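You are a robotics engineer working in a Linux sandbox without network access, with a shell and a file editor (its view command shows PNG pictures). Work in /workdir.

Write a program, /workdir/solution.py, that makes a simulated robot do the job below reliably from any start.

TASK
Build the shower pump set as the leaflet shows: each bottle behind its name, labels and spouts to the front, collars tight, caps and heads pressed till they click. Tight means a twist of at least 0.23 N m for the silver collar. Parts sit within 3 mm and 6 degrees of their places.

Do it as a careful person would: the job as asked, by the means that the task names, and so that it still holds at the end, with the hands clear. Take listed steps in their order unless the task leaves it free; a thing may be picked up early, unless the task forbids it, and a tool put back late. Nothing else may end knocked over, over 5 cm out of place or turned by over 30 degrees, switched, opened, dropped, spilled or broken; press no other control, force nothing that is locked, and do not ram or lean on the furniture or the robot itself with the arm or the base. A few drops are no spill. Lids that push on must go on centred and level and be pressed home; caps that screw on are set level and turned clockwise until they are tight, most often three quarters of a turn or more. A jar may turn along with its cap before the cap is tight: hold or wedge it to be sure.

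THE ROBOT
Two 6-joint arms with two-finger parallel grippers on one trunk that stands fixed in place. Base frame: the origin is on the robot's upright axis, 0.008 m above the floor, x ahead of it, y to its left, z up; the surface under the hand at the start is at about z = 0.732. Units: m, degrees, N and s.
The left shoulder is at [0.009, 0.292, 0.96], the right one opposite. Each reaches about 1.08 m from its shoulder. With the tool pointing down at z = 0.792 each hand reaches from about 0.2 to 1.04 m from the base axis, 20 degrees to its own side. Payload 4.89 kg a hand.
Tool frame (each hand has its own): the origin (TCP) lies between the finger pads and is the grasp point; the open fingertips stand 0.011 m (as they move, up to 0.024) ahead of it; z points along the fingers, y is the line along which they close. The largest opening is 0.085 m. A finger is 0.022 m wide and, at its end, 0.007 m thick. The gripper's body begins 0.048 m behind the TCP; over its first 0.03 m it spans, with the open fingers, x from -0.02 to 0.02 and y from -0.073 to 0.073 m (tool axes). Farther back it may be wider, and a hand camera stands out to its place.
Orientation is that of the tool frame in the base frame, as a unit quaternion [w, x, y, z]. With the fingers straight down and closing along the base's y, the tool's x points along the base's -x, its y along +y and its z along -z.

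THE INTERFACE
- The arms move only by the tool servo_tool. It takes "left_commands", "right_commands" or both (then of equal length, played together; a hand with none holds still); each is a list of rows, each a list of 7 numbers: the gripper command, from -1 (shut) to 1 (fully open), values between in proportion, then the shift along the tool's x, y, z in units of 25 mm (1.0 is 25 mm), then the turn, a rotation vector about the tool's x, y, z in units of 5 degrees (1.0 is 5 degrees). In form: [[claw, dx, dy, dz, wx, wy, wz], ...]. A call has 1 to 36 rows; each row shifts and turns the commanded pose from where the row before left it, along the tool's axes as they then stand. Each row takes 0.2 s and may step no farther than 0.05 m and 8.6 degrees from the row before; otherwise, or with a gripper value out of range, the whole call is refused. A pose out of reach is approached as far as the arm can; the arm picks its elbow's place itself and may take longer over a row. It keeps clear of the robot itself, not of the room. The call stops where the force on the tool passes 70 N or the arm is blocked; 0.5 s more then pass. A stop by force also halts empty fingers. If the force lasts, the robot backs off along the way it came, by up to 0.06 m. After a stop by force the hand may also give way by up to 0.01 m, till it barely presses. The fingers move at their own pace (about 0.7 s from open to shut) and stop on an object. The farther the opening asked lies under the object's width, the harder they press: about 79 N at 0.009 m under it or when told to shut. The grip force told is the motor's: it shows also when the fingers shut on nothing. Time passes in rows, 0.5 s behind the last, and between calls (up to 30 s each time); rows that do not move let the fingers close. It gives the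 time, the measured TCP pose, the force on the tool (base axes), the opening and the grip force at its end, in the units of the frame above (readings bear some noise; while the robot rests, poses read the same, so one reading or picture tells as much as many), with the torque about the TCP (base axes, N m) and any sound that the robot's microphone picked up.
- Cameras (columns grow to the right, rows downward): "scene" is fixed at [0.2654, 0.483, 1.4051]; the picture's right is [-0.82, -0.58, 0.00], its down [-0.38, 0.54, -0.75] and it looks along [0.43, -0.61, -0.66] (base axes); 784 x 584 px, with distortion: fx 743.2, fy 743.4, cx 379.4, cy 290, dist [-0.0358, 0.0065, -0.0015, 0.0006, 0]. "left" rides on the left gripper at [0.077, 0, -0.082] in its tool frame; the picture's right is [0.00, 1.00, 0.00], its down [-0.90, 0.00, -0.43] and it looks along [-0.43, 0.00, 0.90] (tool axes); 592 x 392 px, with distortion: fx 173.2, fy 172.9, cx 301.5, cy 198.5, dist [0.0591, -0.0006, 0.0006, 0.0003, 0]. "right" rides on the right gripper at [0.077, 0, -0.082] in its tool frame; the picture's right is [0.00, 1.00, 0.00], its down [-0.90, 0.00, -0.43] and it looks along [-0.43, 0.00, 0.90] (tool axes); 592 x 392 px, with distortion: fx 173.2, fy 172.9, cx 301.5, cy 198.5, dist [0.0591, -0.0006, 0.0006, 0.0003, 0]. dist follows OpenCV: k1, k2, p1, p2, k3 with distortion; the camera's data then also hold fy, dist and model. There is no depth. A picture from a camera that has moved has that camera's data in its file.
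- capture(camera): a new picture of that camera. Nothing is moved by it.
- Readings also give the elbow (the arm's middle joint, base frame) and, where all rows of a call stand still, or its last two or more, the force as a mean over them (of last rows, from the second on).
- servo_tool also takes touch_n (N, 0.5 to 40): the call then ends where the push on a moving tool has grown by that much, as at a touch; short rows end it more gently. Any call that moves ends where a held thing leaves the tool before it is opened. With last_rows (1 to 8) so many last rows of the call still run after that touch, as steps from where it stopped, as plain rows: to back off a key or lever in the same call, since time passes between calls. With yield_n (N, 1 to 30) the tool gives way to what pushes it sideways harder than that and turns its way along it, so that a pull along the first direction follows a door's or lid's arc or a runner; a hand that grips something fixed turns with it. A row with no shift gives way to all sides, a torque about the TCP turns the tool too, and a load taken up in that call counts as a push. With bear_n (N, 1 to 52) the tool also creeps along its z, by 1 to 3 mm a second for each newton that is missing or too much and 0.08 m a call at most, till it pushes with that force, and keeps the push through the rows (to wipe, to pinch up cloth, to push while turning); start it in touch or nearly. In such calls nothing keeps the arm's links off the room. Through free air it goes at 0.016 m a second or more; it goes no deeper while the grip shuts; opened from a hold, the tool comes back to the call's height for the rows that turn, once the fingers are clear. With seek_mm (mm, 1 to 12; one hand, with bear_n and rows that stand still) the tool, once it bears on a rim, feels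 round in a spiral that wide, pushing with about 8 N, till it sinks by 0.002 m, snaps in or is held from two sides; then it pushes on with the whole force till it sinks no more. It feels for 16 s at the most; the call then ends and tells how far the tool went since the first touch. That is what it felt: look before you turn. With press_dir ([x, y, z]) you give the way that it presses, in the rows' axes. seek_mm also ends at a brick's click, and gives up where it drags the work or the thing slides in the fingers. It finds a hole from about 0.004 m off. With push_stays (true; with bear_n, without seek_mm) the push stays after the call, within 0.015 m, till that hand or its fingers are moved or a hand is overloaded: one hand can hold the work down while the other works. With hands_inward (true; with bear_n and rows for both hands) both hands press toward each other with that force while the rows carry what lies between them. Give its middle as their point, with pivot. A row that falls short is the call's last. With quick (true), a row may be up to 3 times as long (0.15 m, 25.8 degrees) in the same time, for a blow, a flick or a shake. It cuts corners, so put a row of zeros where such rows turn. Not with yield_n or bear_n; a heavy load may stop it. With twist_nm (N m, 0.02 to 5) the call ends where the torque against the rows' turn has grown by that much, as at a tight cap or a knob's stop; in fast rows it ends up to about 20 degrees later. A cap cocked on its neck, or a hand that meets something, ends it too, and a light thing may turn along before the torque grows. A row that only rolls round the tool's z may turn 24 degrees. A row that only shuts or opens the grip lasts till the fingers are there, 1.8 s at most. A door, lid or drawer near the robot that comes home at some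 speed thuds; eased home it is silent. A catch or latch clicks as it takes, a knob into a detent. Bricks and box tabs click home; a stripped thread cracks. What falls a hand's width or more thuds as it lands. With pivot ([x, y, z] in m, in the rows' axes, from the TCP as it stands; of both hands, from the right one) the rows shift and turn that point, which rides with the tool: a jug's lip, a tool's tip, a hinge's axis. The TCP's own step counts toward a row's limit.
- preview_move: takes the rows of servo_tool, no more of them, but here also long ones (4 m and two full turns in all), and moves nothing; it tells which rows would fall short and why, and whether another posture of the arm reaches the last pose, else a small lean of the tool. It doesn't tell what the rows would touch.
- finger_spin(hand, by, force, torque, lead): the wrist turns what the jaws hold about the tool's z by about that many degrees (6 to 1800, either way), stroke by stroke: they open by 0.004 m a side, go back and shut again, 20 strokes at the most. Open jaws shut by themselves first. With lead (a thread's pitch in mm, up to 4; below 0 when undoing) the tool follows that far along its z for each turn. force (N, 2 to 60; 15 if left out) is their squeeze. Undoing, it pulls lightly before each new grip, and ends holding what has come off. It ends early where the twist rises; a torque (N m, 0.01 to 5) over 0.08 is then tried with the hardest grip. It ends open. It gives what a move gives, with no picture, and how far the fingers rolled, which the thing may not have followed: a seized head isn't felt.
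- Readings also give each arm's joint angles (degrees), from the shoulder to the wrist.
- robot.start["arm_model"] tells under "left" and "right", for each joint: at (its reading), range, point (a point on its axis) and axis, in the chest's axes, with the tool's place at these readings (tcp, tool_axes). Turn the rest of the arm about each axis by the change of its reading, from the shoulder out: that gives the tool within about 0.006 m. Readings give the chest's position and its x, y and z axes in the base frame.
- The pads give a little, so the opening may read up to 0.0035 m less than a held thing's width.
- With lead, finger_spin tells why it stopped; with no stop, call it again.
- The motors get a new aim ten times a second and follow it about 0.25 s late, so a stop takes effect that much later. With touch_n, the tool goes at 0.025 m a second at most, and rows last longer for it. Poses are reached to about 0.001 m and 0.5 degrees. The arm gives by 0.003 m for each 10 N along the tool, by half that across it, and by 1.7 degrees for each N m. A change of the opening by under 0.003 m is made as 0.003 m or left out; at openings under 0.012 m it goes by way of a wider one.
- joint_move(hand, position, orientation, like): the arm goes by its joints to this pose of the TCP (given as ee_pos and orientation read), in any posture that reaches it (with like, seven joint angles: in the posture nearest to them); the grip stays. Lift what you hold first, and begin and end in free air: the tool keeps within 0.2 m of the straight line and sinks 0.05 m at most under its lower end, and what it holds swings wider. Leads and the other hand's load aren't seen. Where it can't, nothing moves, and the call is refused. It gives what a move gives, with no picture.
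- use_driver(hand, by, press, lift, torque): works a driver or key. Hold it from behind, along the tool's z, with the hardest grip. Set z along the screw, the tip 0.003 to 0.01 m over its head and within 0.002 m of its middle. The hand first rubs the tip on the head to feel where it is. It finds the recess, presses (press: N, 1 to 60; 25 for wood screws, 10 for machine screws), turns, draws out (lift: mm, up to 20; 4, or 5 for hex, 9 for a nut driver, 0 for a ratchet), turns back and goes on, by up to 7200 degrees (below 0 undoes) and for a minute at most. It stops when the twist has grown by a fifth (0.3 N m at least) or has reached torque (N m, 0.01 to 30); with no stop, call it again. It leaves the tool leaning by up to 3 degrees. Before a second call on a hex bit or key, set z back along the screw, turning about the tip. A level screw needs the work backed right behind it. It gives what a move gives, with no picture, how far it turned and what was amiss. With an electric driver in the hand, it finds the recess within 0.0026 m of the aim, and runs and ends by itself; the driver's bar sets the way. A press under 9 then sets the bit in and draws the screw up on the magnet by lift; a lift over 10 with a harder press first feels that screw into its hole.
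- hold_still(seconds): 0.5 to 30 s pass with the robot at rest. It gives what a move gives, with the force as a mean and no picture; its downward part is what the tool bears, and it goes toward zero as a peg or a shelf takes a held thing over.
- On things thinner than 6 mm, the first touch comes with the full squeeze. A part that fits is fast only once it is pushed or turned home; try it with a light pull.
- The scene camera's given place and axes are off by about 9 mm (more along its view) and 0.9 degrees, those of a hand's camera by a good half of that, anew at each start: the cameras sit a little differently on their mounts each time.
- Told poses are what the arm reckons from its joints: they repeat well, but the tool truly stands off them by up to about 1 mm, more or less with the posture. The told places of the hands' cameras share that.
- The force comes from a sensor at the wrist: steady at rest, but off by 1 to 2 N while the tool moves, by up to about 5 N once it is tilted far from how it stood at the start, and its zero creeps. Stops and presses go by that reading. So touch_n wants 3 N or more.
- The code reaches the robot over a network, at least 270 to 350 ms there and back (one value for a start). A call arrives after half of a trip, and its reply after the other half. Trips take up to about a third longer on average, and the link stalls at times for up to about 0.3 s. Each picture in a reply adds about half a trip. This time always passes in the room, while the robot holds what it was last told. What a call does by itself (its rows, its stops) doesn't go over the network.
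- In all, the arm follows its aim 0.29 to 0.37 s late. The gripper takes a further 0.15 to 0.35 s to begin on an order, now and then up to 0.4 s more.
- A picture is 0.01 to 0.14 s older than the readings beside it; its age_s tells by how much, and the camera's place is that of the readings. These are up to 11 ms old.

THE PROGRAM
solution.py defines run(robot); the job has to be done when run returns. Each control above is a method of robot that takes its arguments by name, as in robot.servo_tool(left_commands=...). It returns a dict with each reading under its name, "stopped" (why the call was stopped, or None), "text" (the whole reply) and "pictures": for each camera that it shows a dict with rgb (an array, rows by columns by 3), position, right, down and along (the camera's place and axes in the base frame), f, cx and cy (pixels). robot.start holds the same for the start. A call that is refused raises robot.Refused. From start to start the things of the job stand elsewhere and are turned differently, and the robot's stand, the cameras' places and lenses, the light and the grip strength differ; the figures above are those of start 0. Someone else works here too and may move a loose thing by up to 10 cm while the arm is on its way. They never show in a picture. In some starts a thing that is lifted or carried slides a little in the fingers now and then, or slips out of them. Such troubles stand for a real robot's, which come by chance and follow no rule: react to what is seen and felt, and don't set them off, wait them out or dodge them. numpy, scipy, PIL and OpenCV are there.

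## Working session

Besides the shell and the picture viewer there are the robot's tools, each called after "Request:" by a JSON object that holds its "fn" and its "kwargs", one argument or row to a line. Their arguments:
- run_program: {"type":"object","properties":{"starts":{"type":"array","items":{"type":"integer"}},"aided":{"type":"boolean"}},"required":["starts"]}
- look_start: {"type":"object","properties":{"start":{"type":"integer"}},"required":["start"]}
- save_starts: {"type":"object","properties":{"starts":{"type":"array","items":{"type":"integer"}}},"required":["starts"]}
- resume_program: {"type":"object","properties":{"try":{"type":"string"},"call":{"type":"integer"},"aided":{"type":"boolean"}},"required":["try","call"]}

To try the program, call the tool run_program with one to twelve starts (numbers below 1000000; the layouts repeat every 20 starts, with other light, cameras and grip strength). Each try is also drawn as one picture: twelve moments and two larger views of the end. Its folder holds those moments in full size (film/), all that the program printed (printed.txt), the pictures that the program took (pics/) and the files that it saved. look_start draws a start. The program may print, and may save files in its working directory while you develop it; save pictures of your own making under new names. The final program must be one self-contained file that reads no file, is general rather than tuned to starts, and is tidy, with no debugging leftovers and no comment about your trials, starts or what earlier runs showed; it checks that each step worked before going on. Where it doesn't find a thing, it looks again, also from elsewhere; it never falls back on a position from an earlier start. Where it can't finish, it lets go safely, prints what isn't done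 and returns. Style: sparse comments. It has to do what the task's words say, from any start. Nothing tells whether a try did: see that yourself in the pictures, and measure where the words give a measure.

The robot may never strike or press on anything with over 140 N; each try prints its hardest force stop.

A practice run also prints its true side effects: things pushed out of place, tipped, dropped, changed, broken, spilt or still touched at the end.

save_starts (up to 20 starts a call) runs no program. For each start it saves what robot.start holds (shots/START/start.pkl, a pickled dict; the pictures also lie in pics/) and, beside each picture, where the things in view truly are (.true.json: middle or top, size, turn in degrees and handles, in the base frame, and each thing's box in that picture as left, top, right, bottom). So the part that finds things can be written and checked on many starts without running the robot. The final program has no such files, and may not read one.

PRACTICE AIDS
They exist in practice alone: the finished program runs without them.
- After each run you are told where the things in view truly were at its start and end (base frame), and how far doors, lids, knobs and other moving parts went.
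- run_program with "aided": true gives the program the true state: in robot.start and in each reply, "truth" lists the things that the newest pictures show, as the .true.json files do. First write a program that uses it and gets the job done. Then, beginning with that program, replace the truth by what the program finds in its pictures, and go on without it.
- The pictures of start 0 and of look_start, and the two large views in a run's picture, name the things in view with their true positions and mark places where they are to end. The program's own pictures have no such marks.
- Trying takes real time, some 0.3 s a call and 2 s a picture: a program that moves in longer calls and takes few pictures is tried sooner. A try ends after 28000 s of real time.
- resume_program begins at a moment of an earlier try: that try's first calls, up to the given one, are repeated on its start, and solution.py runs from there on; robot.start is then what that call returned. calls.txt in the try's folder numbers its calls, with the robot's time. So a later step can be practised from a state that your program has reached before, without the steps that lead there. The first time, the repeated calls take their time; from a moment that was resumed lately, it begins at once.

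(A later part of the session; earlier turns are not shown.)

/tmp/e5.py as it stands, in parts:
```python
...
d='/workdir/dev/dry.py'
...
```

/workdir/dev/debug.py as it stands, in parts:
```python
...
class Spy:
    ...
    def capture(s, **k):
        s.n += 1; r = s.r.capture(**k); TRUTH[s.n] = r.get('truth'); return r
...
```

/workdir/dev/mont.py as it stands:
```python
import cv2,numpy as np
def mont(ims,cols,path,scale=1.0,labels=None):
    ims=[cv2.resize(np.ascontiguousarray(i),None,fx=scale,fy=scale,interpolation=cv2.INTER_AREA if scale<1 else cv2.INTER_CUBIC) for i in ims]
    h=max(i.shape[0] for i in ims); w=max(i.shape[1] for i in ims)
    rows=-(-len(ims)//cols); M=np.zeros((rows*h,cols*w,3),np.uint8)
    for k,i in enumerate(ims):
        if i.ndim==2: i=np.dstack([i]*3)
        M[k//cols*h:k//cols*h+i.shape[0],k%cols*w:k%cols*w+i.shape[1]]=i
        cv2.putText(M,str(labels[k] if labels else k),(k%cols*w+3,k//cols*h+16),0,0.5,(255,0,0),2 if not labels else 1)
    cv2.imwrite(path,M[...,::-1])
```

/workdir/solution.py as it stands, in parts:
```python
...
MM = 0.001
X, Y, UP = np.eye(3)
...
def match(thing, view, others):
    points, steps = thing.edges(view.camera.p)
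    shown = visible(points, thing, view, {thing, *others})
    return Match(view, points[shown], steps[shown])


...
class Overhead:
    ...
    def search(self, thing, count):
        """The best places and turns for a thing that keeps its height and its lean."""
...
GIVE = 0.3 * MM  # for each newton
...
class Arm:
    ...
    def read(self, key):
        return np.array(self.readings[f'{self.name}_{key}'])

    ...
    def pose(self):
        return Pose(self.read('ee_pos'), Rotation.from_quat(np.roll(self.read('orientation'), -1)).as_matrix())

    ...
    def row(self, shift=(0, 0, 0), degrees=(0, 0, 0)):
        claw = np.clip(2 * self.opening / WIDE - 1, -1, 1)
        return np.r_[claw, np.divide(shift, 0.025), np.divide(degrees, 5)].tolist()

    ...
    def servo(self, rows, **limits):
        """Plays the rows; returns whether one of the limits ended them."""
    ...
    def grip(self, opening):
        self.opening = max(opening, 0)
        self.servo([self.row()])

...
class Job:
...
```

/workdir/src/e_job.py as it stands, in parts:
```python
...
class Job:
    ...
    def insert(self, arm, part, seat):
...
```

View /workdir/pics/m213.png

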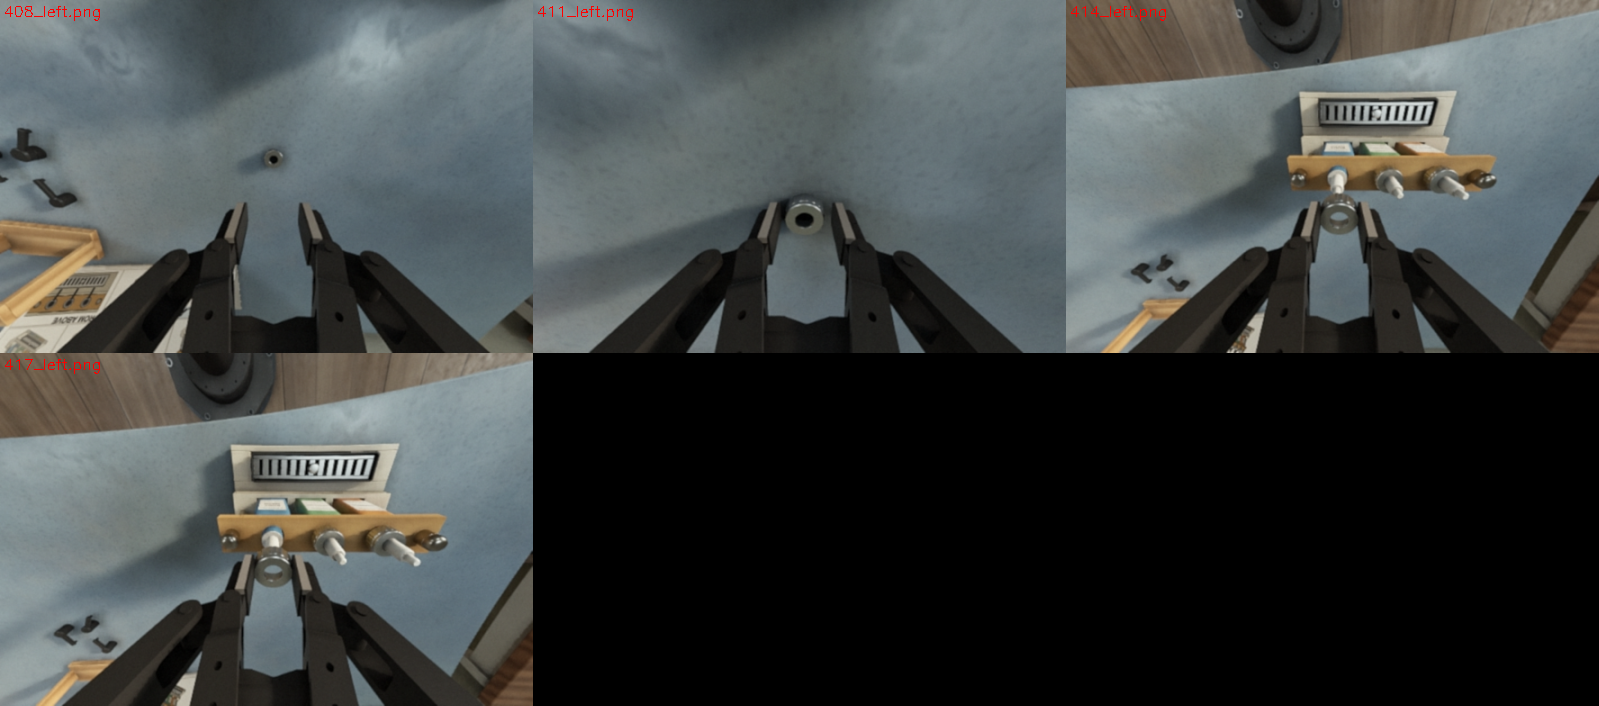

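```bash
cd /workdir && sed -n 673,900p solution.py; cat dev/debug.py
```

```text
# Moving

DOWN = np.diag([-1.0, 1.0, -1.0])
BALL = lathe((55, 0), (45, -32), (22, -52))[::2] * MM
REST = np.array([0.38, 0.62, 1.08])
EYE = np.array([0.077, 0, -0.082])
WIDE = 0.085
SINK = 8 * MM  # the most in one row, so that a force stop comes in time
GIVE = 0.3 * MM  # for each newton


class Trouble(Exception):
    """A step failed in a way that another attempt may put right."""


class Mishap(Trouble):
    """Something slipped or was moved."""


def upright(position, yaw):
    return Pose(position, turn(yaw) @ DOWN)


def tool_yaw(tool):
    return heading(tool.R[:, 1]) - 90


class Arm:
    def __init__(self, robot, name, readings):
        self.robot, self.name, self.side, self.readings = robot, name, SIDES[name], readings
        self.base = np.add(readings['chest position'], readings['arm_model'][name]['point'][0])
        self.opening, self.mount, self.load = WIDE, np.zeros(6), []

    def read(self, key):
        return np.array(self.readings[f'{self.name}_{key}'])

    @property
    def pose(self):
        return Pose(self.read('ee_pos'), Rotation.from_quat(np.roll(self.read('orientation'), -1)).as_matrix())

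    def look(self):
        picture = self.robot.capture(camera=self.name)['pictures'][self.name]
        return View(picture, self.mount, self.pose, self.read('finger_gap'))

    def wrist(self, tool):
        """The wrist's first joint as seen from the arm's base, the link that follows it, and the way the arm points."""
        centre = tool.p - 0.242 * tool.R[:, 2] - self.base
        azimuth = np.arctan2(centre[1], centre[0]) + self.side * np.arcsin(min(0.1333 / np.hypot(*centre[:2]), 1))
        outward = np.array([np.cos(azimuth), np.sin(azimuth), 0])
        link = 0.0997 * unit(tool.R[:, 2] @ outward * UP - tool.R[2, 2] * outward)
        return centre - link, link, outward

    def bulk(self, tool):
        """Points on the wrist's housings."""
        joint, link, outward = self.wrist(tool)
        centres = np.r_[[joint + link], np.linspace(joint, joint @ outward * outward + joint[2] * UP, 3)]
        return (self.base + centres[:, None] + BALL).reshape(-1, 3)

    def posture(self, tool):
        """How much higher the tool could go (below 0 if out of reach), the arm's heading and the wrist's roll."""
        joint, link, outward = self.wrist(tool)
        highest = np.sqrt(max(0.8 ** 2 - (joint @ outward) ** 2, 0))
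        headroom = highest - joint[2] if max(-joint[2], 0) < highest and joint @ outward > 0.15 else -1.0
        return headroom, heading(outward), heading(-link @ tool.R)

    def strain(self, tool, rise):
        """The cost of working at a pose that is left by rising that far."""
        (headroom, _, roll), (joint, _, outward) = self.posture(tool), self.wrist(tool)
        to_other_arm = min(apart(self.base + joint, p) for p in (self.base * (1, -1, 1), REST * (1, -self.side, 1)))
        to_trunk = norm((self.base + joint)[:2])
        if headroom < rise or abs(roll) > 160 or tool.tilt < 120 or to_other_arm < 0.305 or to_trunk < 0.22:
            return np.inf
        return 30 * max(rise + 0.12 - headroom, 0) + 100 * max(0.26 - joint @ outward, 0)

    def line(self, start, end, fractions):
        """Poses between two others, turning the way that doesn't wind the wrist past its stop."""
        ends = []
        for tool in (start, end):
            _, azimuth, roll = self.posture(tool)
            lean = unit(np.cross(tool.R[:, 2], UP)) * np.arccos(np.clip(-tool.R[2, 2], -1, 1))
            yaw = tool_yaw(Pose(R=Rotation.from_rotvec(-lean).as_matrix() @ tool.R))
            ends.append(np.r_[tool.p, lean, azimuth + roll + wrap(yaw - azimuth - roll)])
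        between = ends[0] + np.outer(fractions, ends[1] - ends[0])
        return [Pose(v[:3], Rotation.from_rotvec(v[3:6]).as_matrix() @ turn(v[6]) @ DOWN) for v in between]

    def span(self, start, end):
        """The least number of rows from one pose to another."""
        first = start.inverse() @ self.line(start, end, [0.1])[0]
        return 10 * max(norm(first.p) / 0.045, Rotation.from_matrix(first.R).magnitude() / np.radians(7.5))

    def leg(self, start, end, pace=1.0):
        """Poses a row apart that ease away from the start and in to the end."""
        rows = np.arange(np.ceil(self.span(start, end) / pace + 1)) + 0.5
        speed = np.minimum(np.minimum(rows, rows[::-1]), 1.5)
        return self.line(start, end, speed.cumsum() / speed.sum())

    def row(self, shift=(0, 0, 0), degrees=(0, 0, 0)):
        claw = np.clip(2 * self.opening / WIDE - 1, -1, 1)
        return np.r_[claw, np.divide(shift, 0.025), np.divide(degrees, 5)].tolist()

    def rows(self, path):
        poses = [self.pose]
        for pose in path:
            count = int(max(self.span(poses[-1], pose) / 1.08, (poses[-1].p[2] - pose.p[2]) / SINK)) + 1
            poses += self.line(poses[-1], pose, np.arange(1, count + 1) / count)
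        steps = [a.inverse() @ b for a, b in zip(poses, poses[1:])]
        return [self.row(step.p, Rotation.from_matrix(step.R).as_rotvec(degrees=True)) for step in steps]

    def servo(self, rows, **limits):
        """Plays the rows; returns whether one of the limits ended them."""
        for first in range(0, len(rows), 36):
            before = aim = self.pose
            for row in np.array(rows[first:first + 36]):
                aim = aim.nudged(np.r_[0.025 * row[1:4], np.radians(5 * row[4:])])
            reply = self.robot.servo_tool(**{f'{self.name}_commands': rows[first:first + 36]}, **limits)
            self.readings.update(reply)
            self.readings['sounds'].append(reply.get('heard'))
            stopped = reply['stopped'] or ''
            if self.load:
                place(self.load, self.pose @ before.inverse() @ self.load[0].pose)
            if 'left the tool' in stopped and self.load:
                self.load[0].lost, self.load = True, []
                raise Mishap('the part slipped out')
            short = 'out of reach' in reply['text'] and self.span(self.pose, aim) > 0.15
            if short or 'passed its limit' in stopped or 'left the tool' in stopped or stopped and not limits:
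                raise Trouble(stopped or 'a pose was out of reach')
            if stopped:
                return True
        return False

    def go(self, pose, pace=0.6):
        self.servo(self.rows(self.leg(self.pose, pose, pace)))

    def feel(self, pose, step=2.5 * MM, force=5):
        """Moves slowly to a pose; returns whether a touch ended the move."""
        count = int(norm(pose.p - self.pose.p) / step) + 1
        return self.servo(self.rows(self.line(self.pose, pose, np.arange(1, count + 1) / count)), touch_n=force)

    def grip(self, opening):
        self.opening = max(opening, 0)
        self.servo([self.row()])

    def align(self, goal, point):
        """Brings a point of the tool over its place at the goal, in shrinking steps because of the joints' play."""
        for gain in (0.8, 0.5, 0.35):
            here = self.pose.to_world(point)
            error, twist = (goal.to_world(point) - here)[:2], wrap(tool_yaw(goal) - tool_yaw(self.pose))
            if norm(error) < 0.4 * MM and abs(twist) < 0.3:
                break
            self.servo(self.rows([Pose(here + [*(gain * error), -MM], turn(gain * twist)) @ self.pose.shifted(-here)]))


# Planning

Grip = collections.namedtuple('Grip', 'width z squeeze yaws y play x', defaults=(range(0, 360, 15), 0, 10, 0))
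GRIPS = {
    'stand': Grip(7.2, 25, 10, (0, 180), 5.5),
    'tray': Grip(41.6, 8, 3, (0, 180)),
    'grate': Grip(13.6, 9, 5),
    'bottle': Grip(23.8, 106, 5),
    'plate': Grip(46, 2, 6, (0, 180)),
    'cap': Grip(18.6, 4.5, 9),
    'pump': Grip(14, 9, 4),
    'collar': Grip(31.6, 5, 6),
    'head': Grip(21.6, 4, 9, (70, 80, 90, 100, 110, 250, 260, 270, 280, 290)),
}
# Grips by a wall or through holes, to fetch a part that lies against something.
INNER_GRIPS = {
    'tray': [Grip(2.5, 7, 3, (0, 180), y) for y in (-19.6, 19.6)],
    'plate': [Grip(9.7, 2, 6, (0, 180), y, 16) for y in (-18.1, 18.1)]
             + [Grip(35.4, 2, 6, (90, 270), 0, 18, x) for x in (-31, 31)],
}
# The first grip on a fallen part serves to right it, the others to fetch it out of a tight place.
ACROSS, ALONG = (0,), (90,)
FALLEN_GRIPS = {
    'grate': [Grip(8, 3.6, 5, ACROSS, 6, 19)],
    'bottle': [Grip(47.4, 70, 5, ACROSS, 0, 12), Grip(47.4, 25, 5, ACROSS), Grip(23.8, 114, 7, ACROSS)],
    'cap': [Grip(18.6, 12.5, 6, ACROSS, 0, 14), Grip(18.6, 2, 6, ACROSS), Grip(18.6, 15, 6, ACROSS),
            Grip(20.5, 10.2, 6, ALONG)],
    'pump': [Grip(14, 20, 7, ACROSS, 0, 16), Grip(12, -22, 7, ACROSS, 0, 15), Grip(5.4, -55, 4, ACROSS),
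             Grip(5.4, -98, 4, ACROSS)],
    'collar': [Grip(31.6, 10.5, 6, ACROSS, 0, 14), Grip(31.6, 0, 6, ACROSS), Grip(31.6, 15, 6, ACROSS),
               Grip(15.6, 7.8, 6, ALONG)],
    'head': [Grip(56.6, 16, 5, ACROSS, -17.5, 12), Grip(20.8, 10, 6, ALONG), Grip(6.5, 16.3, 5, ALONG, -32),
             Grip(56.6, 16, 6, ACROSS, -17.5), Grip(6.5, 16.3, 7, ALONG, -44)],
}
# Cost, skew, shift and depth: the first is the proper one, the others are for want of room.
PINCHES = ((0, 0, 0, 9), (8, 0, 0, 2.5), (8, 0, 6, 9), (8, 0, -6, 9), (10, 18, 0, 9), (10, -18, 0, 9))
LEANS = (-30, -15, 0, 15, 35, 55)
HEADWAY = 20 * MM
ELBOW_ROOM = dict(head=0.085, cap=0.06, collar=0.06)


def grips(thing):
    return FALLEN_GRIPS[thing.kind] if thing.fallen else [GRIPS[thing.kind], *INNER_GRIPS.get(thing.kind, ())]


def grip_on(thing):
    return grips(thing)[thing.grip]


def width(thing):
    return grip_on(thing).width * MM * thing.scale


def gape(thing):
    return width(thing) + grip_on(thing).play * MM


def squared(thing):
    """Whether the jaws turn it in line with themselves as they shut."""
    return len(grip_on(thing).yaws) == 2


def fallen_grasps(thing):
    """Grasps that lean towards the side that a quarter turn will bring to the top, or any way if it is only moved."""
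    grip, (_, spout, top) = grip_on(thing), thing.pose.R.T
    pinch, floor = thing.to_world(np.array([0, grip.y, grip.z]) * MM), thing.corners[:, 2].min()
    behind = Pose(-fingertip(width(thing)) * UP)
    if thing.kind == 'grate':
        return [(0, Pose(thing.pose.to_local(pinch) + x * X, turn(90, X) @ turn(yaw)) @ behind)
                for x in (-0.025, 0.025) for yaw in (0, 180)]
    if abs(top[2]) < 0.7:
        ways = [heading(top)]
    elif thing.kind == 'head':
        ways = [heading(spout) - 90, heading(spout) + 90]
    else:
        ways = range(0, 360, 45) if grip.yaws == ACROSS else ()


# ---- practice harness ----
import pickle, sys, time, base64, traceback
LOG = open('log.txt', 'w'); FITS = []; VIEWS = []; STATES = {}; TRUTH = {}; EXTRA = []; STATE = None; HOOK = None
def log(*a): print(*a, file=LOG, flush=True)
def mm(v): return ' '.join(f'{x*1e3:.1f}' for x in v)
def snap(t): return (t.kind, t.pose.p.copy(), t.pose.R.copy(), t.scale)
SERVO = "servo"
class Done(BaseException): pass
class Spy:
    def __init__(s, r): s.r, s.start, s.Refused, s.n = r, r.start, r.Refused, 0
    def capture(s, **k):
        s.n += 1; r = s.r.capture(**k); TRUTH[s.n] = r.get('truth'); return r
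    def __getattr__(s, name):
        def call(**k):
            r = getattr(s.r, name)(**k); s.n += 1
            h = 'left' if 'left_commands' in k else 'right'; q = r[h + '_orientation']; rows = k.get(h + '_commands', [[0]])
            R = Rotation.from_quat(np.roll(q, -1)).as_matrix()
            log(f"   #{s.n} t{r['t']:.0f} {h[0]} {next(n for k in (2, 3, 4) if (n := sys._getframe(k).f_code.co_name) != SERVO)} n{len(rows)} g{(rows[-1][0]+1)*42.5:.0f}", *[f'{a}={b}' for a, b in k.items() if 'comm' not in a], '->', mm(r[h + '_ee_pos']),
                f'y{wrap(tool_yaw(Pose(R=R))):.1f}', 'F', *r[h + '_contact_force'], 'T', r[h + '_ft_torque'][2], f"gap {r[h+'_finger_gap']*1e3:.1f}/{r[h+'_finger_force']:.0f}", (r['stopped'] or '')[:70], r.get('heard') or '')
            if 'out of reach' in r['text']: log('TEXT', r['text'][:600].replace('\n', ' '))
            return r
        return call
_look = Arm.look
def look(s):
    v = _look(s); v.n = s.robot.n
    VIEWS.append(dict(n=v.n, hand=s.name, tool=(v.tool.p, v.tool.R), gap=float(v.gap), told=(v.told.p, v.told.R), focal=v.focal, centre=v.centre, dist=v.dist, mount=s.mount, png=cv2.imencode('.png', v.rgb)[1]))
    return v
Arm.look = look
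_fit = fit
def fit(group, views, others, slack, frame=None):
    shown, pose = _fit(group, views, others, slack, frame); who = sys._getframe(1).f_code.co_name
    if 0 < len(views) < 3:
        FITS.append(dict(who=who, n=[v.n for v in views], group=[snap(t) for t in group], others=[snap(t) for t in others if t not in group], slack=slack, frame=frame and (frame.p, frame.R), shown=shown, pose=(pose.p, pose.R)))
        f = frame or group[0].pose; ch = pose @ group[0].pose.inverse(); T = turn(tool_yaw(views[-1].tool))
        if who != 'sightings' or shown > .3: log(f'  fit{len(FITS)-1} @{views[-1].n} {who} {group[0].kind} {shown:.2f} d', mm((ch.to_world(f.p) - f.p) @ T), 'r', mm(Rotation.from_matrix(ch.R).as_rotvec(degrees=True) @ T / 1e3))
    return shown, pose
def traced(name):
    f = getattr(Job, name)
    def g(s, *a):
        if name == 'install':
            STATES[s.robot.n] = pickle.dumps(dict(things=[snap(t) + (dict(t.patches, colour=t.colour),) for t in s.things], built=[s.things.index(t) for t in s.built], steps=s.steps, thread=s.thread, table=s.table, scale=s.scale, edge=(s.edge.p, s.edge.R),
                homes={s.things.index(t): (p.p, p.R) for t, p in s.homes.items()}, mounts=[m.mount for m in s.arms], opening=[m.opening for m in s.arms]))
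        log(('\n== ' if name == 'install' else ' ') + name, f'@{s.robot.n}', *[x.name if isinstance(x, Arm) else f'{x.kind} {mm(x.pose.p)} y{x.pose.yaw:.0f} t{x.pose.tilt:.0f}' if isinstance(x, Thing) else f'[{mm(x.p)} y{x.yaw:.0f} t{x.tilt:.0f}]' if isinstance(x, Pose) else x for x in a if not isinstance(x, (View, list))])
        try: r = f(s, *a)
        except Trouble as e:
            if name in ('install', 'survey'): log('TROUBLE', a, e); print(f'@{s.robot.n}', a, end=' ')
            raise
        if name == 'inspect':
            o = (s.stand.pose @ a[2]).inverse() @ a[1].pose; log('  OFF', a[1].kind, mm(a[2].R @ o.p), f'{o.yaw:.1f}')
        if name == 'survey': log(f'table {s.table:.4f} scale {s.scale:.3f}', *[f'\n  {t.kind} {mm(t.pose.p)} {t.pose.yaw:.0f}' for t in s.things])
        return r
    setattr(Job, name, g)
for _n in 'survey install pick insert release tighten press inspect relocate set_down right locate review straighten read_label'.split():
    if hasattr(Job, _n): traced(_n)
_init = Job.__init__
def init(s, robot):
    _init(s, robot)
    if STATE:
        d = pickle.loads(base64.b64decode(STATE))
        for k, p, R, c, col in d['things']: s.things.append(Thing(k, Pose(p, R), c)); s.things[-1].colour = col.pop('colour'); s.things[-1].patches.update(col)
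        s.first_sight = [], []; s.has_room = d['steps'][0] not in (('tray', 0), ('grate', 0), ('bottle', 0)); s.thread = d.get('thread', 1000)
        for t in s.things: t.fallen = t.pose.tilt > 60
        s.built = [s.things[i] for i in d['built']]; s.stand = s.built[0]; s.steps, s.table, s.scale, s.edge = d['steps'], d['table'], d['scale'], Pose(*d['edge'])
        s.homes = {s.things[i]: Pose(*p) for i, p in d['homes'].items()}
        for a, m, o in zip(s.arms, d['mounts'], d['opening']): a.mount[:] = m; a.opening = o
    if HOOK: HOOK(s)
Job.__init__ = init
_work = Job.work
def work(s):
    try: _work(s)
    except Trouble: raise
    except Exception: log(traceback.format_exc()); print('CRASH'); raise
Job.work = work
_run = run
def run(robot):
    t0 = time.process_time()
    try: _run(Spy(robot))
    except Done: pass
    except Exception: log(traceback.format_exc()); raise
    finally:
        pickle.dump(dict(fits=FITS, views=VIEWS, states=STATES, truth=TRUTH, extra=EXTRA), open('dbg.pkl', 'wb')); log(f'cpu {time.process_time()-t0:.0f}')
```

```bash
cd /workdir && python - <<'E'
import sys,glob,cv2,re
sys.path.insert(0,'dev')
from mont import mont
sel=[f'runs/055_start213/pics/{n}.png' for n in ('457_right','460_right','463_right','466_right','480_right','483_left')]
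mont([cv2.imread(f)[...,::-1][70:320,130:470] for f in sel],3,'pics/m213.png',1.6,[f.split('/')[-1] for f in sel])
E
```

```text
(no output)
```

View /workdir/pics/m213.png

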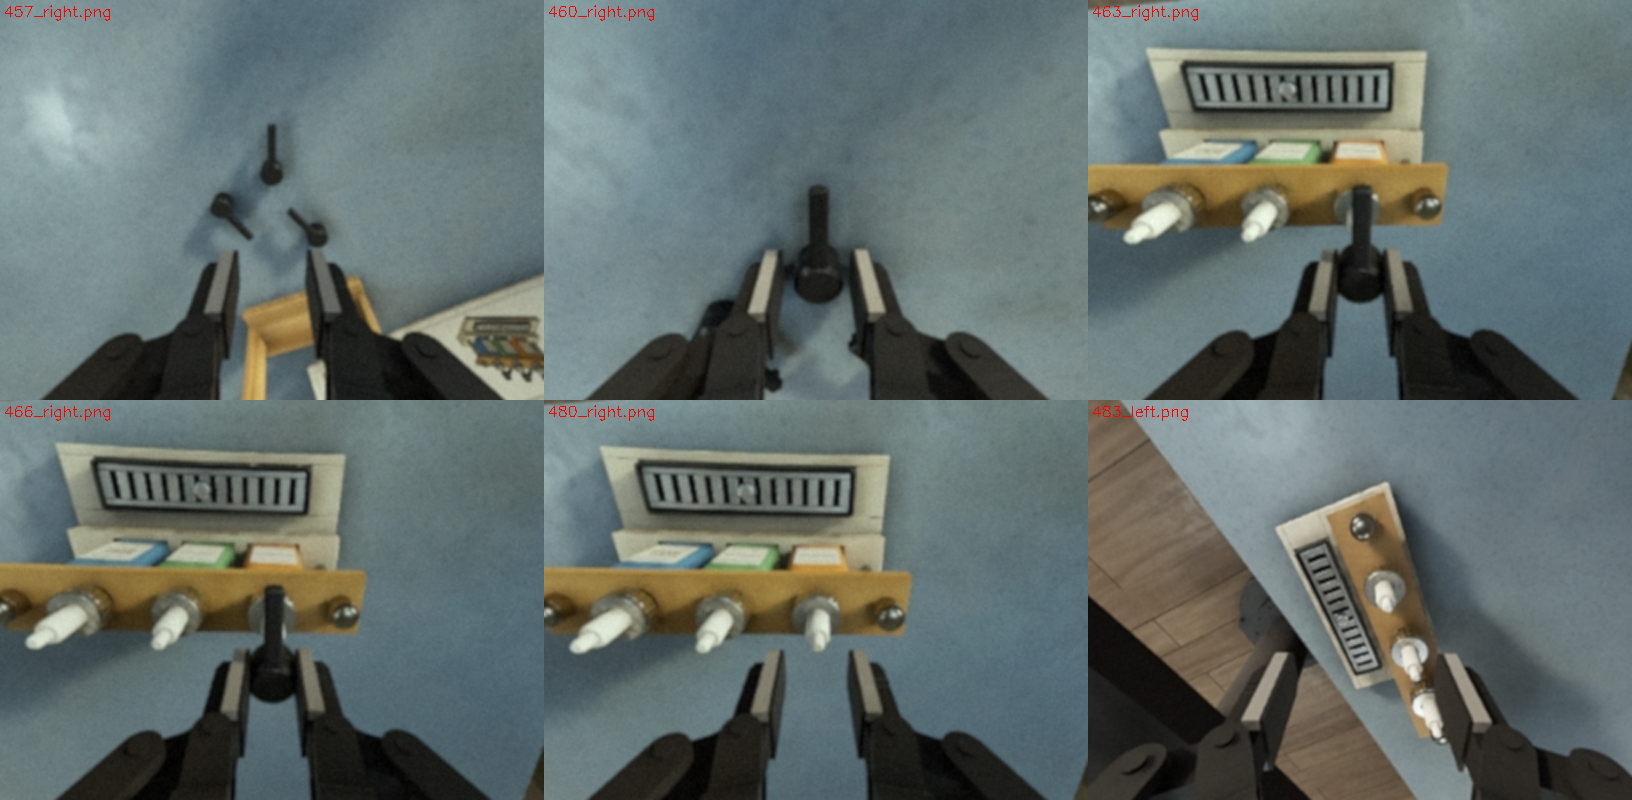

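```bash
cd /workdir
cat src/[a-e]_*.py > solution.py && cat >> solution.py <<'E'


def log(*a): pass
def run(robot):
    job = Job(robot)
    left, arm = job.arms
    def show(tag, r=None):
        print(tag, np.round(arm.pose.p * 1e3, 1), 'F', arm.read('contact_force'), 'T', arm.read('ft_torque'), 'gap', arm.read('finger_gap'), arm.read('finger_force'), job.readings['sounds'][-1:])
        r = robot.capture(camera='right')
        for t in r.get('truth') or []:
            if any(k in str(t.get('name', t)) for k in ('head', 'white pump')): print('    ', t)
    show('start')
    arm.opening = float(arm.read('finger_gap')) - 7.5 * MM
    down = -UP @ arm.pose.R
    idle, top, force = arm.read('contact_force')[2], arm.pose.p[2], 0
    for k in range(6):
        arm.servo([arm.row(down * GIVE * min(59 - force, 14) / 3)] * 3)
        force = arm.read('contact_force')[2] - idle
        show(f'push{k}')
    arm.servo([arm.row(-down * GIVE * force / 2)] * 2)
    show('relax')
    robot.capture(camera='scene')
    arm.grip(0.029)
    show('open')
    robot.capture(camera='scene')
E
python -c "compile(open('solution.py').read(),'s','exec')"
```

```text
(no output)
```

Request:
{"fn": "resume_program", "kwargs": {
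  "try": "055_start213",
  "call": 420,
  "aided": true
}}

```text
start 213: the program ran to its end; ended at 976 s after 19 calls; force stops 0; side effects: ps head1 on the floor; picture: runs/056_start213/film.png
truly, at the start (base frame, m): pump stand middle [0.746, -0.137, 0.8], turned -84.0 degrees; black drip tray middle [0.909, -0.163, 0.745], turned 90.0 degrees; drip grate middle [0.568, -0.389, 0.748], turned -169.0 degrees; shampoo refill bottle middle [0.864, 0.2, 0.795], turned -109.0 degrees; white pump middle [0.886, -0.34, 0.822], turned -103.0 degrees; conditioner refill bottle middle [0.773, 0.058, 0.795], turned -86.0 degrees; white pump middle [0.877, -0.381, 0.822], turned -103.0 degrees; body wash refill bottle middle [0.885, 0.004, 0.795], turned -78.0 degrees; white pump middle [0.867, -0.422, 0.822], turned -103.0 degrees; bamboo top plate middle [0.521, -0.04, 0.742], turned 72.0 degrees; silver collar middle [0.709, 0.046, 0.744], turned 30.0 degrees; black pump head middle [0.687, -0.301, 0.746], turned -125.0 degrees; silver collar middle [0.622, 0.051, 0.744], turned -81.0 degrees; black pump head middle [0.717, -0.368, 0.746], turned 94.0 degrees; silver collar middle [0.589, 0.115, 0.744], turned -62.0 degrees; black pump head middle [0.765, -0.314, 0.746], turned -82.0 degrees
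truly, at the end (base frame, m): pump stand middle [0.455, 0.215, 0.8], turned -99.0 degrees; black drip tray middle [0.422, 0.22, 0.758], turned 81.0 degrees; drip grate middle [0.421, 0.22, 0.765], turned 81.0 degrees; shampoo refill bottle middle [0.495, 0.267, 0.808], turned -99.0 degrees; white pump middle [0.477, 0.152, 0.833], turned 103.0 degrees; conditioner refill bottle middle [0.486, 0.209, 0.808], turned -101.0 degrees; white pump middle [0.495, 0.267, 0.833], turned -169.0 degrees; body wash refill bottle middle [0.477, 0.152, 0.808], turned -101.0 degrees; white pump middle [0.487, 0.21, 0.833], turned -72.0 degrees; bamboo top plate middle [0.486, 0.21, 0.849], turned 81.0 degrees; silver collar middle [0.477, 0.152, 0.865], turned -11.0 degrees; black pump head middle [-0.725, 0.716, 0.005], turned -177.0 degrees; silver collar middle [0.486, 0.209, 0.865], turned -122.0 degrees; black pump head middle [0.717, -0.368, 0.746], turned 94.0 degrees; silver collar middle [0.495, 0.267, 0.865], turned -166.0 degrees; black pump head middle [0.765, -0.314, 0.746], turned -82.0 degrees
.022, 0.139], 'yaw': -72.0, 'tilt': 0, 'foot_top_z': [0.763, 0.902]}
     {'name': 'black pump head', 'centre': [0.478, 0.27, 0.908], 'size': [0.021, 0.054, 0.019], 'yaw': -99.0, 'tilt': 2, 'foot_top_z': [0.898, 0.918]}
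     {'name': 'black pump head', 'centre': [0.717, -0.368, 0.746], 'size': [0.021, 0.054, 0.019], 'yaw': 94.0, 'tilt': 0, 'foot_top_z': [0.737, 0.756]}
     {'name': 'black pump head', 'centre': [0.765, -0.314, 0.746], 'size': [0.021, 0.054, 0.019], 'yaw': -82.0, 'tilt': 0, 'foot_top_z': [0.737, 0.756]}
relax [495.9 266.5 912.1] F [1.2 0.4 9.7] T [0.04 0.04 0.  ] gap 0.0203 19.2 [None]
     {'name': 'white pump', 'centre': [0.477, 0.152, 0.833], 'size': [0.022, 0.022, 0.139], 'yaw': 103.0, 'tilt': 0, 'foot_top_z': [0.763, 0.902]}
     {'name': 'white pump', 'centre': [0.495, 0.267, 0.833], 'size': [0.022, 0.022, 0.139], 'yaw': -169.0, 'tilt': 0, 'foot_top_z': [0.763, 0.902]}
     {'name': 'white pump', 'centre': [0.487, 0.21, 0.833], 'size': [0.022, 0.022, 0.139], 'yaw': -72.0, 'tilt': 0, 'foot_top_z': [0.763, 0.902]}
     {'name': 'black pump head', 'centre': [0.478, 0.27, 0.908], 'size': [0.021, 0.054, 0.019], 'yaw': -99.0, 'tilt': 2, 'foot_top_z': [0.898, 0.918]}
     {'name': 'black pump head', 'centre': [0.717, -0.368, 0.746], 'size': [0.021, 0.054, 0.019], 'yaw': 94.0, 'tilt': 0, 'foot_top_z': [0.737, 0.756]}
     {'name': 'black pump head', 'centre': [0.765, -0.314, 0.746], 'size': [0.021, 0.054, 0.019], 'yaw': -82.0, 'tilt': 0, 'foot_top_z': [0.737, 0.756]}
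open [495.9 266.5 913.6] F [ 0.  -0.1  0.1] T [0.   0.   0.01] gap 0.0297 0.0 ['thud, thud']
     {'name': 'white pump', 'centre': [0.477, 0.152, 0.833], 'size': [0.022, 0.022, 0.139], 'yaw': 103.0, 'tilt': 0, 'foot_top_z': [0.763, 0.902]}
     {'name': 'white pump', 'centre': [0.495, 0.267, 0.833], 'size': [0.022, 0.022, 0.139], 'yaw': -169.0, 'tilt': 0, 'foot_top_z': [0.763, 0.902]}
     {'name': 'white pump', 'centre': [0.487, 0.21, 0.833], 'size': [0.022, 0.022, 0.139], 'yaw': -72.0, 'tilt': 0, 'foot_top_z': [0.763, 0.902]}
     {'name': 'black pump head', 'centre': [-0.493, 0.653, 0.012], 'size': [0.021, 0.054, 0.019], 'yaw': -55.0, 'tilt': 43, 'foot_top_z': [-0.013, 0.038]}
     {'name': 'black pump head', 'centre': [0.717, -0.368, 0.746], 'size': [0.021, 0.054, 0.019], 'yaw': 94.0, 'tilt': 0, 'foot_top_z': [0.737, 0.756]}
     {'name': 'black pump head', 'centre': [0.765, -0.314, 0.746], 'size': [0.021, 0.054, 0.019], 'yaw': -82.0, 'tilt': 0, 'foot_top_z': [0.737, 0.756]}
```

```bash
cd /workdir && cp /tmp/solution_053.py solution.py; grep -v -E "0.717, -0.368|0.765, -0.314|white pump" runs/056_start213/printed.txt | cut -c1-190; ls runs/056_start213/pics | grep png | tr '\n' ' '; cat src/a_shapes.py | sed -n 80,175p
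```

```text
start [496.3 266.7 928.7] F [0.1 0.1 1.8] T [-0.06  0.02  0.01] gap 0.0206 27.9 []
     {'name': 'black pump head', 'centre': [0.478, 0.269, 0.91], 'size': [0.021, 0.054, 0.019], 'yaw': -99.0, 'tilt': 1, 'foot_top_z': [0.9, 0.92]}
push0 [496.3 266.9 927.8] F [-0.4 -0.2  7.2] T [-0.08  0.01  0.01] gap 0.0206 28.6 [None]
     {'name': 'black pump head', 'centre': [0.479, 0.27, 0.909], 'size': [0.021, 0.054, 0.019], 'yaw': -99.0, 'tilt': 1, 'foot_top_z': [0.9, 0.919]}
push1 [496.3 266.6 927.1] F [ 0.2 -0.3 13. ] T [-0.04  0.02  0.01] gap 0.0206 28.5 [None]
     {'name': 'black pump head', 'centre': [0.478, 0.27, 0.908], 'size': [0.021, 0.054, 0.019], 'yaw': -99.0, 'tilt': 1, 'foot_top_z': [0.899, 0.918]}
push2 [496.3 266.7 926.7] F [-0.2 -0.9 20.1] T [-0.08  0.07  0.02] gap 0.0206 28.3 [None]
     {'name': 'black pump head', 'centre': [0.478, 0.27, 0.908], 'size': [0.021, 0.054, 0.019], 'yaw': -99.0, 'tilt': 1, 'foot_top_z': [0.898, 0.918]}
push3 [496.2 266.9 923.2] F [-0.3 -0.5 21.3] T [-0.13  0.04  0.03] gap 0.0206 28.4 [None]
     {'name': 'black pump head', 'centre': [0.478, 0.27, 0.908], 'size': [0.021, 0.054, 0.019], 'yaw': -99.0, 'tilt': 1, 'foot_top_z': [0.898, 0.918]}
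push4 [496.1 267.  918.7] F [ 0.1 -0.8 20.8] T [-0.06  0.04  0.02] gap 0.0203 28.0 [None]
     {'name': 'black pump head', 'centre': [0.478, 0.27, 0.908], 'size': [0.021, 0.054, 0.019], 'yaw': -99.0, 'tilt': 2, 'foot_top_z': [0.898, 0.918]}
push5 [496.1 266.8 912.1] F [ 0.4  0.  15.4] T [0.04 0.02 0.01] gap 0.0203 19.2 [None]
     {'name': 'black pump head', 'centre': [0.478, 0.27, 0.908], 'size': [0.021, 0.054, 0.019], 'yaw': -99.0, 'tilt': 2, 'foot_top_z': [0.898, 0.918]}
relax [495.9 266.5 912.1] F [1.2 0.4 9.7] T [0.04 0.04 0.  ] gap 0.0203 19.2 [None]
     {'name': 'black pump head', 'centre': [0.478, 0.27, 0.908], 'size': [0.021, 0.054, 0.019], 'yaw': -99.0, 'tilt': 2, 'foot_top_z': [0.898, 0.918]}
open [495.9 266.5 913.6] F [ 0.  -0.1  0.1] T [0.   0.   0.01] gap 0.0297 0.0 ['thud, thud']
     {'name': 'black pump head', 'centre': [-0.493, 0.653, 0.012], 'size': [0.021, 0.054, 0.019], 'yaw': -55.0, 'tilt': 43, 'foot_top_z': [-0.013, 0.038]}
472_right.png 474_right.png 476_right.png 478_right.png 480_right.png 482_right.png 484_right.png 486_right.png 487_scene.png 489_right.png 490_scene.png # Shapes, in mm for a set of nominal size. The front of every part is its -y side.

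def oblong(half_x, half_y, z, corner=0.0, x=0.0, y=0.0):
    n = 6 if corner else 1
    angle = (np.arange(4 * n) + 0.5) * np.pi / (2 * n)
    way = np.c_[np.cos(angle), np.sin(angle)]
    flat = np.sign(way) * [half_x - corner, half_y - corner] + way * corner / np.cos(angle[0]) + [x, y]
    return np.c_[flat, np.full(4 * n, z)]


def circle(radius, z, x=0.0, y=0.0):
    return oblong(radius, radius, z, radius, x, y)


def block(half_x, half_y, bottom, top, **place):
    return np.r_[oblong(half_x, half_y, bottom, **place), oblong(half_x, half_y, top, **place)]


def lathe(*profile, **place):
    return np.vstack([circle(radius, z, **place) for radius, z in profile])


def front_patch(half_x, bottom, top, y, x=0.0):
    return oblong(half_x, (top - bottom) / 2, y, x=x, y=(top + bottom) / 2)[:, [0, 2, 1]]


class Shape:
    """Convex pieces and outlines drawn on their faces, sampled as edge points."""

    def __init__(self, pieces, outlines=(), spacing=2.5):
        self.pieces = [piece * MM for piece in pieces]
        self.corners = np.vstack(self.pieces)
        self.planes, edges = [], []
        for piece in self.pieces:
            hull = ConvexHull(piece)
            self.planes.append(np.unique(hull.equations.round(6), axis=0))
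            normals = hull.equations[:, :3]
            for face, k in np.ndindex(hull.neighbors.shape):
                other = hull.neighbors[face, k]
                bend = normals[face] @ normals[other]
                if face < other and bend < 0.9999:
                    ends = piece[np.delete(hull.simplices[face], k)]
                    edges.append((*ends, normals[face], normals[other], bend < 0.6))
        for line in outlines:
            normal = unit(np.cross(line[1] - line[0], line[2] - line[1]))
            edges += [(a * MM, b * MM, normal, normal, True) for a, b in zip(line, np.roll(line, -1, axis=0))]
        rows = []
        for a, b, left, right, sharp in edges:
            length = norm(b - a)
            n = max(1, round(length / (spacing * MM)))
            rows += [(*a + (b - a) * (i + 0.5) / n, *(b - a) / n, *left, *right, sharp) for i in range(n)]
        rows = np.array(rows)
        self.points, self.steps, self.left, self.right = np.hsplit(rows[:, :12], 4)
        self.sharp = rows[:, 12] > 0
        self.middle = (self.corners.min(0) + self.corners.max(0)) / 2
        self.core = self.middle + (self.points[::5] - self.middle) * 0.85


SLOT_X, POST_X, RACK_X = (-62, 0, 62), (-110, 110), (-45, 0, 45)
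ROW_Y, RECESS_Y, RACK_TOP = 34, -36, 125.5
LABEL, ABOVE_LABEL = front_patch(18, 29, 82, -23.8), front_patch(16, 86, 96, -23.8)
NAME_TAGS = [front_patch(27, 3, 12, -66.1, x) for x in SLOT_X]
SHAPES = {
    'stand': Shape([block(125, 34, 0, 18, y=-32), block(125, 32, 0, 36, y=ROW_Y)]
                   + [lathe((5.8, 36), (5.8, 113.5), x=x, y=ROW_Y) for x in POST_X]
                   + [lathe((3.5, 113.5), (3.5, 134), x=x, y=ROW_Y) for x in POST_X],
                   [oblong(25, 25, 36, x=x, y=ROW_Y) for x in SLOT_X], 4),
    'tray': Shape([block(94.8, 20.9, 0, 16.3, corner=4)], [oblong(92.3, 18.4, 16.3, 2)], 4),
    'grate': Shape([block(90.6, 16.4, 0, 7.2), lathe((6.8, 7.2), (6.8, 23.5))],
                   [oblong(3.2, 11.6, 7.2, x=14.47 * (k - 5.5)) for k in range(12)], 4),
    'bottle': Shape([np.r_[block(23.7, 23.7, 0, 97, corner=6.7), oblong(22, 22, 99, 5)],
                     lathe((11.7, 99), (11.7, 123.5))], [circle(9.4, 123.5), LABEL], 4),
    'plate': Shape([block(125, 23, 0, 10)],
                   [circle(13.3, 10, x) for x in SLOT_X] + [circle(4.4, 10, x) for x in POST_X], 4),
    'cap': Shape([lathe((9.3, 0), (9.3, 16), (8, 18.5), (3.5, 20.5))], [circle(3.6, 0)[::-1]]),
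    'pump': Shape([lathe((11.5, 0), (11.5, 2.7)), lathe((7, 2.7), (7, 28)), lathe((3.6, 28), (3.6, 38)),
                   lathe((6, -8), (8.5, 0)), lathe((2.7, -33), (6, -27), (6, -8)), lathe((2.7, -109), (2.7, -33))]),
    'collar': Shape([lathe((15.8, 0), (15.6, 15.6))], [circle(7.4, 15.6), circle(12.7, 0)[::-1]]),
    'head': Shape([lathe((10.8, 0), (10.8, 18), (8.8, 20)),
                   np.r_[block(3.8, 18, 14.5, 18.2, y=-27.8), block(2.8, 18, 13.5, 19.2, y=-27)]],
                  [circle(3.7, 0)[::-1]]),
    'rack': Shape([block(75, 20, 118, RACK_TOP), block(75, 39, 0, 10)]
                  + [block(4, 20, 10, 118, x=x) for x in (-71, 71)], spacing=5),
    'leaflet': Shape([np.r_[block(195, 85, 0, 5, y=85), block(195, 10, 0, 255, y=155)]], spacing=20),
    'edge': Shape([block(195, 0.3, 0, 1)], spacing=4),
}
SYMMETRY = dict(stand=360, head=360, tray=180, grate=180, plate=180, rack=180, edge=180,
                bottle=90, cap=0, pump=0, collar=0)
# The heights at which a part that has fallen may lie, and its ways of lying.
LEDGES = (0, 10, 21, 30, 36, 124)
RESTS = {
    'grate': [turn(123, X)],
    'bottle': [turn(90, X)],
    'cap': [turn(88, X), turn(180, X)],
    'pump': [turn(85.5, X), turn(100, X)],
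    'collar': [turn(90, X), turn(180, X)],
```

```bash
cd /workdir
cat > dev/x_ease.py <<'E'


def log(*a): pass
def run(robot):
    job = Job(robot)
    left, arm = job.arms
    def show(tag, look=False):
        heads = [t for t in robot.capture(camera='right').get('truth') or [] if 'head' in t['name'] and t['centre'][1] > 0] if look else []
        print(tag, np.round(arm.pose.p * 1e3, 1), 'F', arm.read('contact_force'), 'gap', arm.read('finger_gap'), arm.read('finger_force'), job.readings['sounds'][-1:], [(t['centre'], t['tilt'], t['foot_top_z']) for t in heads])
    show('start')
    arm.opening = float(arm.read('finger_gap')) - 7.5 * MM
    down = -UP @ arm.pose.R
    idle, top, force = arm.read('contact_force')[2], arm.pose.p[2], 0
    for k in range(PUSHES):
        arm.servo([arm.row(down * GIVE * min(59 - force, 14) / 3)] * 3)
        force = arm.read('contact_force')[2] - idle
    show('pushed', True)
    for k in range(EASES):
        arm.servo([arm.row(-down * GIVE * (force + EXTRA) / 2)] * 2)
        force = arm.read('contact_force')[2] - idle
        show('ease', True)
        if force < 1: break
    arm.grip(0.029)
    show('open', True)
E
cat src/[a-e]_*.py dev/x_ease.py > solution.py; echo "PUSHES, EASES, EXTRA = 6, 8, 2" >> solution.py
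```

```text
(no output)
```

Request:
{"fn": "resume_program", "kwargs": {
  "try": "055_start213",
  "call": 420,
  "aided": true
}}

```text
start 213: the program ran to its end; ended at 977 s after 17 calls; force stops 0; side effects: ps head1 on the floor; picture: runs/057_start213/film.png
truly, at the start (base frame, m): pump stand middle [0.746, -0.137, 0.8], turned -84.0 degrees; black drip tray middle [0.909, -0.163, 0.745], turned 90.0 degrees; drip grate middle [0.568, -0.389, 0.748], turned -169.0 degrees; shampoo refill bottle middle [0.864, 0.2, 0.795], turned -109.0 degrees; white pump middle [0.886, -0.34, 0.822], turned -103.0 degrees; conditioner refill bottle middle [0.773, 0.058, 0.795], turned -86.0 degrees; white pump middle [0.877, -0.381, 0.822], turned -103.0 degrees; body wash refill bottle middle [0.885, 0.004, 0.795], turned -78.0 degrees; white pump middle [0.867, -0.422, 0.822], turned -103.0 degrees; bamboo top plate middle [0.521, -0.04, 0.742], turned 72.0 degrees; silver collar middle [0.709, 0.046, 0.744], turned 30.0 degrees; black pump head middle [0.687, -0.301, 0.746], turned -125.0 degrees; silver collar middle [0.622, 0.051, 0.744], turned -81.0 degrees; black pump head middle [0.717, -0.368, 0.746], turned 94.0 degrees; silver collar middle [0.589, 0.115, 0.744], turned -62.0 degrees; black pump head middle [0.765, -0.314, 0.746], turned -82.0 degrees
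truly, at the end (base frame, m): pump stand middle [0.455, 0.215, 0.8], turned -99.0 degrees; black drip tray middle [0.422, 0.22, 0.758], turned 81.0 degrees; drip grate middle [0.421, 0.22, 0.765], turned 81.0 degrees; shampoo refill bottle middle [0.495, 0.267, 0.808], turned -99.0 degrees; white pump middle [0.477, 0.152, 0.833], turned 103.0 degrees; conditioner refill bottle middle [0.486, 0.209, 0.808], turned -101.0 degrees; white pump middle [0.495, 0.267, 0.833], turned -169.0 degrees; body wash refill bottle middle [0.477, 0.152, 0.808], turned -101.0 degrees; white pump middle [0.487, 0.21, 0.833], turned -72.0 degrees; bamboo top plate middle [0.486, 0.21, 0.849], turned 81.0 degrees; silver collar middle [0.477, 0.152, 0.865], turned -11.0 degrees; black pump head middle [0.425, 0.307, 0.037], turned 128.0 degrees; silver collar middle [0.486, 0.209, 0.865], turned -122.0 degrees; black pump head middle [0.717, -0.368, 0.746], turned 94.0 degrees; silver collar middle [0.495, 0.267, 0.865], turned -165.0 degrees; black pump head middle [0.765, -0.314, 0.746], turned -82.0 degrees
start [496.3 266.7 928.7] F [0.1 0.1 1.8] gap 0.0206 27.9 [] []
pushed [496.1 267.1 911.9] F [ 0.1  0.3 16.3] gap 0.0203 19.3 [None] [([0.478, 0.27, 0.908], 1, [0.898, 0.918])]
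ease [495.9 266.6 911.9] F [0.5 1.2 7.9] gap 0.0203 19.6 [None] [([0.478, 0.269, 0.908], 1, [0.898, 0.918])]
ease [496.1 266.9 912.3] F [-0.3 -0.1  4.6] gap 0.0203 18.9 [None] [([0.478, 0.27, 0.909], 1, [0.899, 0.918])]
ease [495.8 266.6 913.1] F [0.1 0.6 3.3] gap 0.0203 19.3 [None] [([0.478, 0.269, 0.909], 1, [0.899, 0.919])]
ease [495.9 266.5 913.7] F [-0.2  0.4  2.1] gap 0.0203 19.2 [None] [([0.478, 0.269, 0.91], 1, [0.9, 0.92])]
open [495.7 266.6 912.7] F [-0.4  0.   0.4] gap 0.0297 0.0 ['thud'] [([0.305, 0.308, 0.122], 73, [0.091, 0.152])]
```

```bash
cd /workdir && cp /tmp/solution_053.py solution.py; python - <<'E'
import glob,re
tot=0;rows=[]
for f in sorted(glob.glob('runs/0[3-5]*/log.txt')):
    txt=open(f).read()
    sc=re.search(r'scale ([\d.]+)',txt)
    for blk in txt.split('\n== ')[1:]:
        if not re.match(r'install @\d+ head',blk): continue
        L=blk.split('\n'); seq=[];rel=None
        for i,l in enumerate(L):
            m=re.search(r'#(\d+) t\d+ (\w) (\w+) n(\d+) g(\d+).*-> (\S+) (\S+) (\S+) y\S+ F (\S+) (\S+) (\S+) T \S+ gap ([\d.]+)/(\d+)(.*)',l)
            if l.startswith(' release'): rel=i;break
            if m and m[3]=='push': seq.append((float(m[8]),float(m[11]),m[13],'snap' in m[14]))
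        if not seq: continue
        tot+=1
        if not any(s[3] for s in seq):
            off=re.search(r'OFF head (.*)',blk)
            print(f[5:-8],sc and sc[1],' '.join(f'{s[0]-seq[0][0]:.1f}/{s[1]:.0f}' for s in seq),'grip',seq[0][2],seq[-1][2],'|',off and off[1],'TROUBLE' if 'TROUBLE' in blk else '')
print(tot)
E
```

```text
034_start126 1.036 0.0/8 -1.4/14 -2.6/20 -3.7/26 -6.2/29 -9.6/30 -13.9/31 -14.4/11 grip 32 31 | -0.9 -0.5 0.0 -0.6 
034_start126 1.036 0.0/8 -0.8/14 -2.6/19 -3.6/27 -5.7/31 -9.5/31 -13.6/31 -13.6/14 grip 33 33 | -1.4 -0.4 0.0 -1.5 
034_start133 0.939 0.0/6 -1.0/11 -1.5/18 -2.2/24 -6.4/24 -6.6/30 -10.3/32 -13.8/32 -13.9/15 grip 39 51 | 0.0 -0.7 0.0 -9.3 TROUBLE
034_start133 0.939 0.0/9 -0.9/18 -2.1/26 -4.2/29 -8.9/29 -13.1/28 -13.1/10 grip 42 41 | 0.1 -0.2 -0.0 0.4 
041_start152 0.959 0.0/8 -1.7/14 -2.7/22 -4.1/29 -6.2/35 -9.8/35 -14.1/34 -14.2/9 grip 40 40 | -0.1 0.8 0.0 0.1 
041_start152 0.959 0.0/10 -2.0/12 -2.8/22 -3.8/29 -3.8/38 -6.9/40 -11.6/39 -11.7/13 grip 46 45 | -0.8 -0.5 -0.0 -0.1 
042_start169 0.939 0.0/7 -1.2/13 -1.6/20 -2.2/27 -4.0/32 -7.4/32 -12.0/32 -12.2/14 grip 28 26 | -0.7 0.3 0.0 -0.3 
042_start169 0.939 0.0/8 -0.8/13 -1.4/21 -2.6/28 -4.7/31 -8.1/32 -12.9/31 -13.2/13 grip 26 26 | -0.1 0.7 0.0 0.3 
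042_start170 0.986 0.0/9 -2.0/13 -3.3/21 -6.3/21 -9.3/24 -13.3/24 -13.3/10 grip 27 34 | -0.9 0.3 0.0 -1.2 
054_start197 0.957 0.0/7 -1.0/12 -2.5/18 -3.3/25 -3.5/30 -6.5/32 -11.0/32 -11.5/14 grip 44 42 | -0.5 -1.3 0.0 5.7 
054_start197 0.957 0.0/8 -0.6/13 -2.5/19 -2.9/26 -3.8/31 -7.8/31 -13.4/30 -13.4/13 grip 42 51 | -2.0 -1.1 0.0 0.6 
054_start203 1.045 0.0/8 -1.3/15 -2.8/20 -3.6/28 -6.7/30 -11.8/29 -11.7/14 grip 27 32 | 0.0 -1.0 0.0 0.1 
054_start203 1.045 0.0/8 -1.1/15 -3.1/20 -3.8/27 -6.6/30 -10.7/30 -11.2/11 grip 27 27 | -0.5 -0.4 0.0 0.9 
054_start203 1.045 0.0/9 -1.2/15 -2.9/21 -4.2/27 -6.9/30 -11.5/30 -11.5/11 grip 27 26 | -0.3 0.7 0.0 -0.1 
128
```

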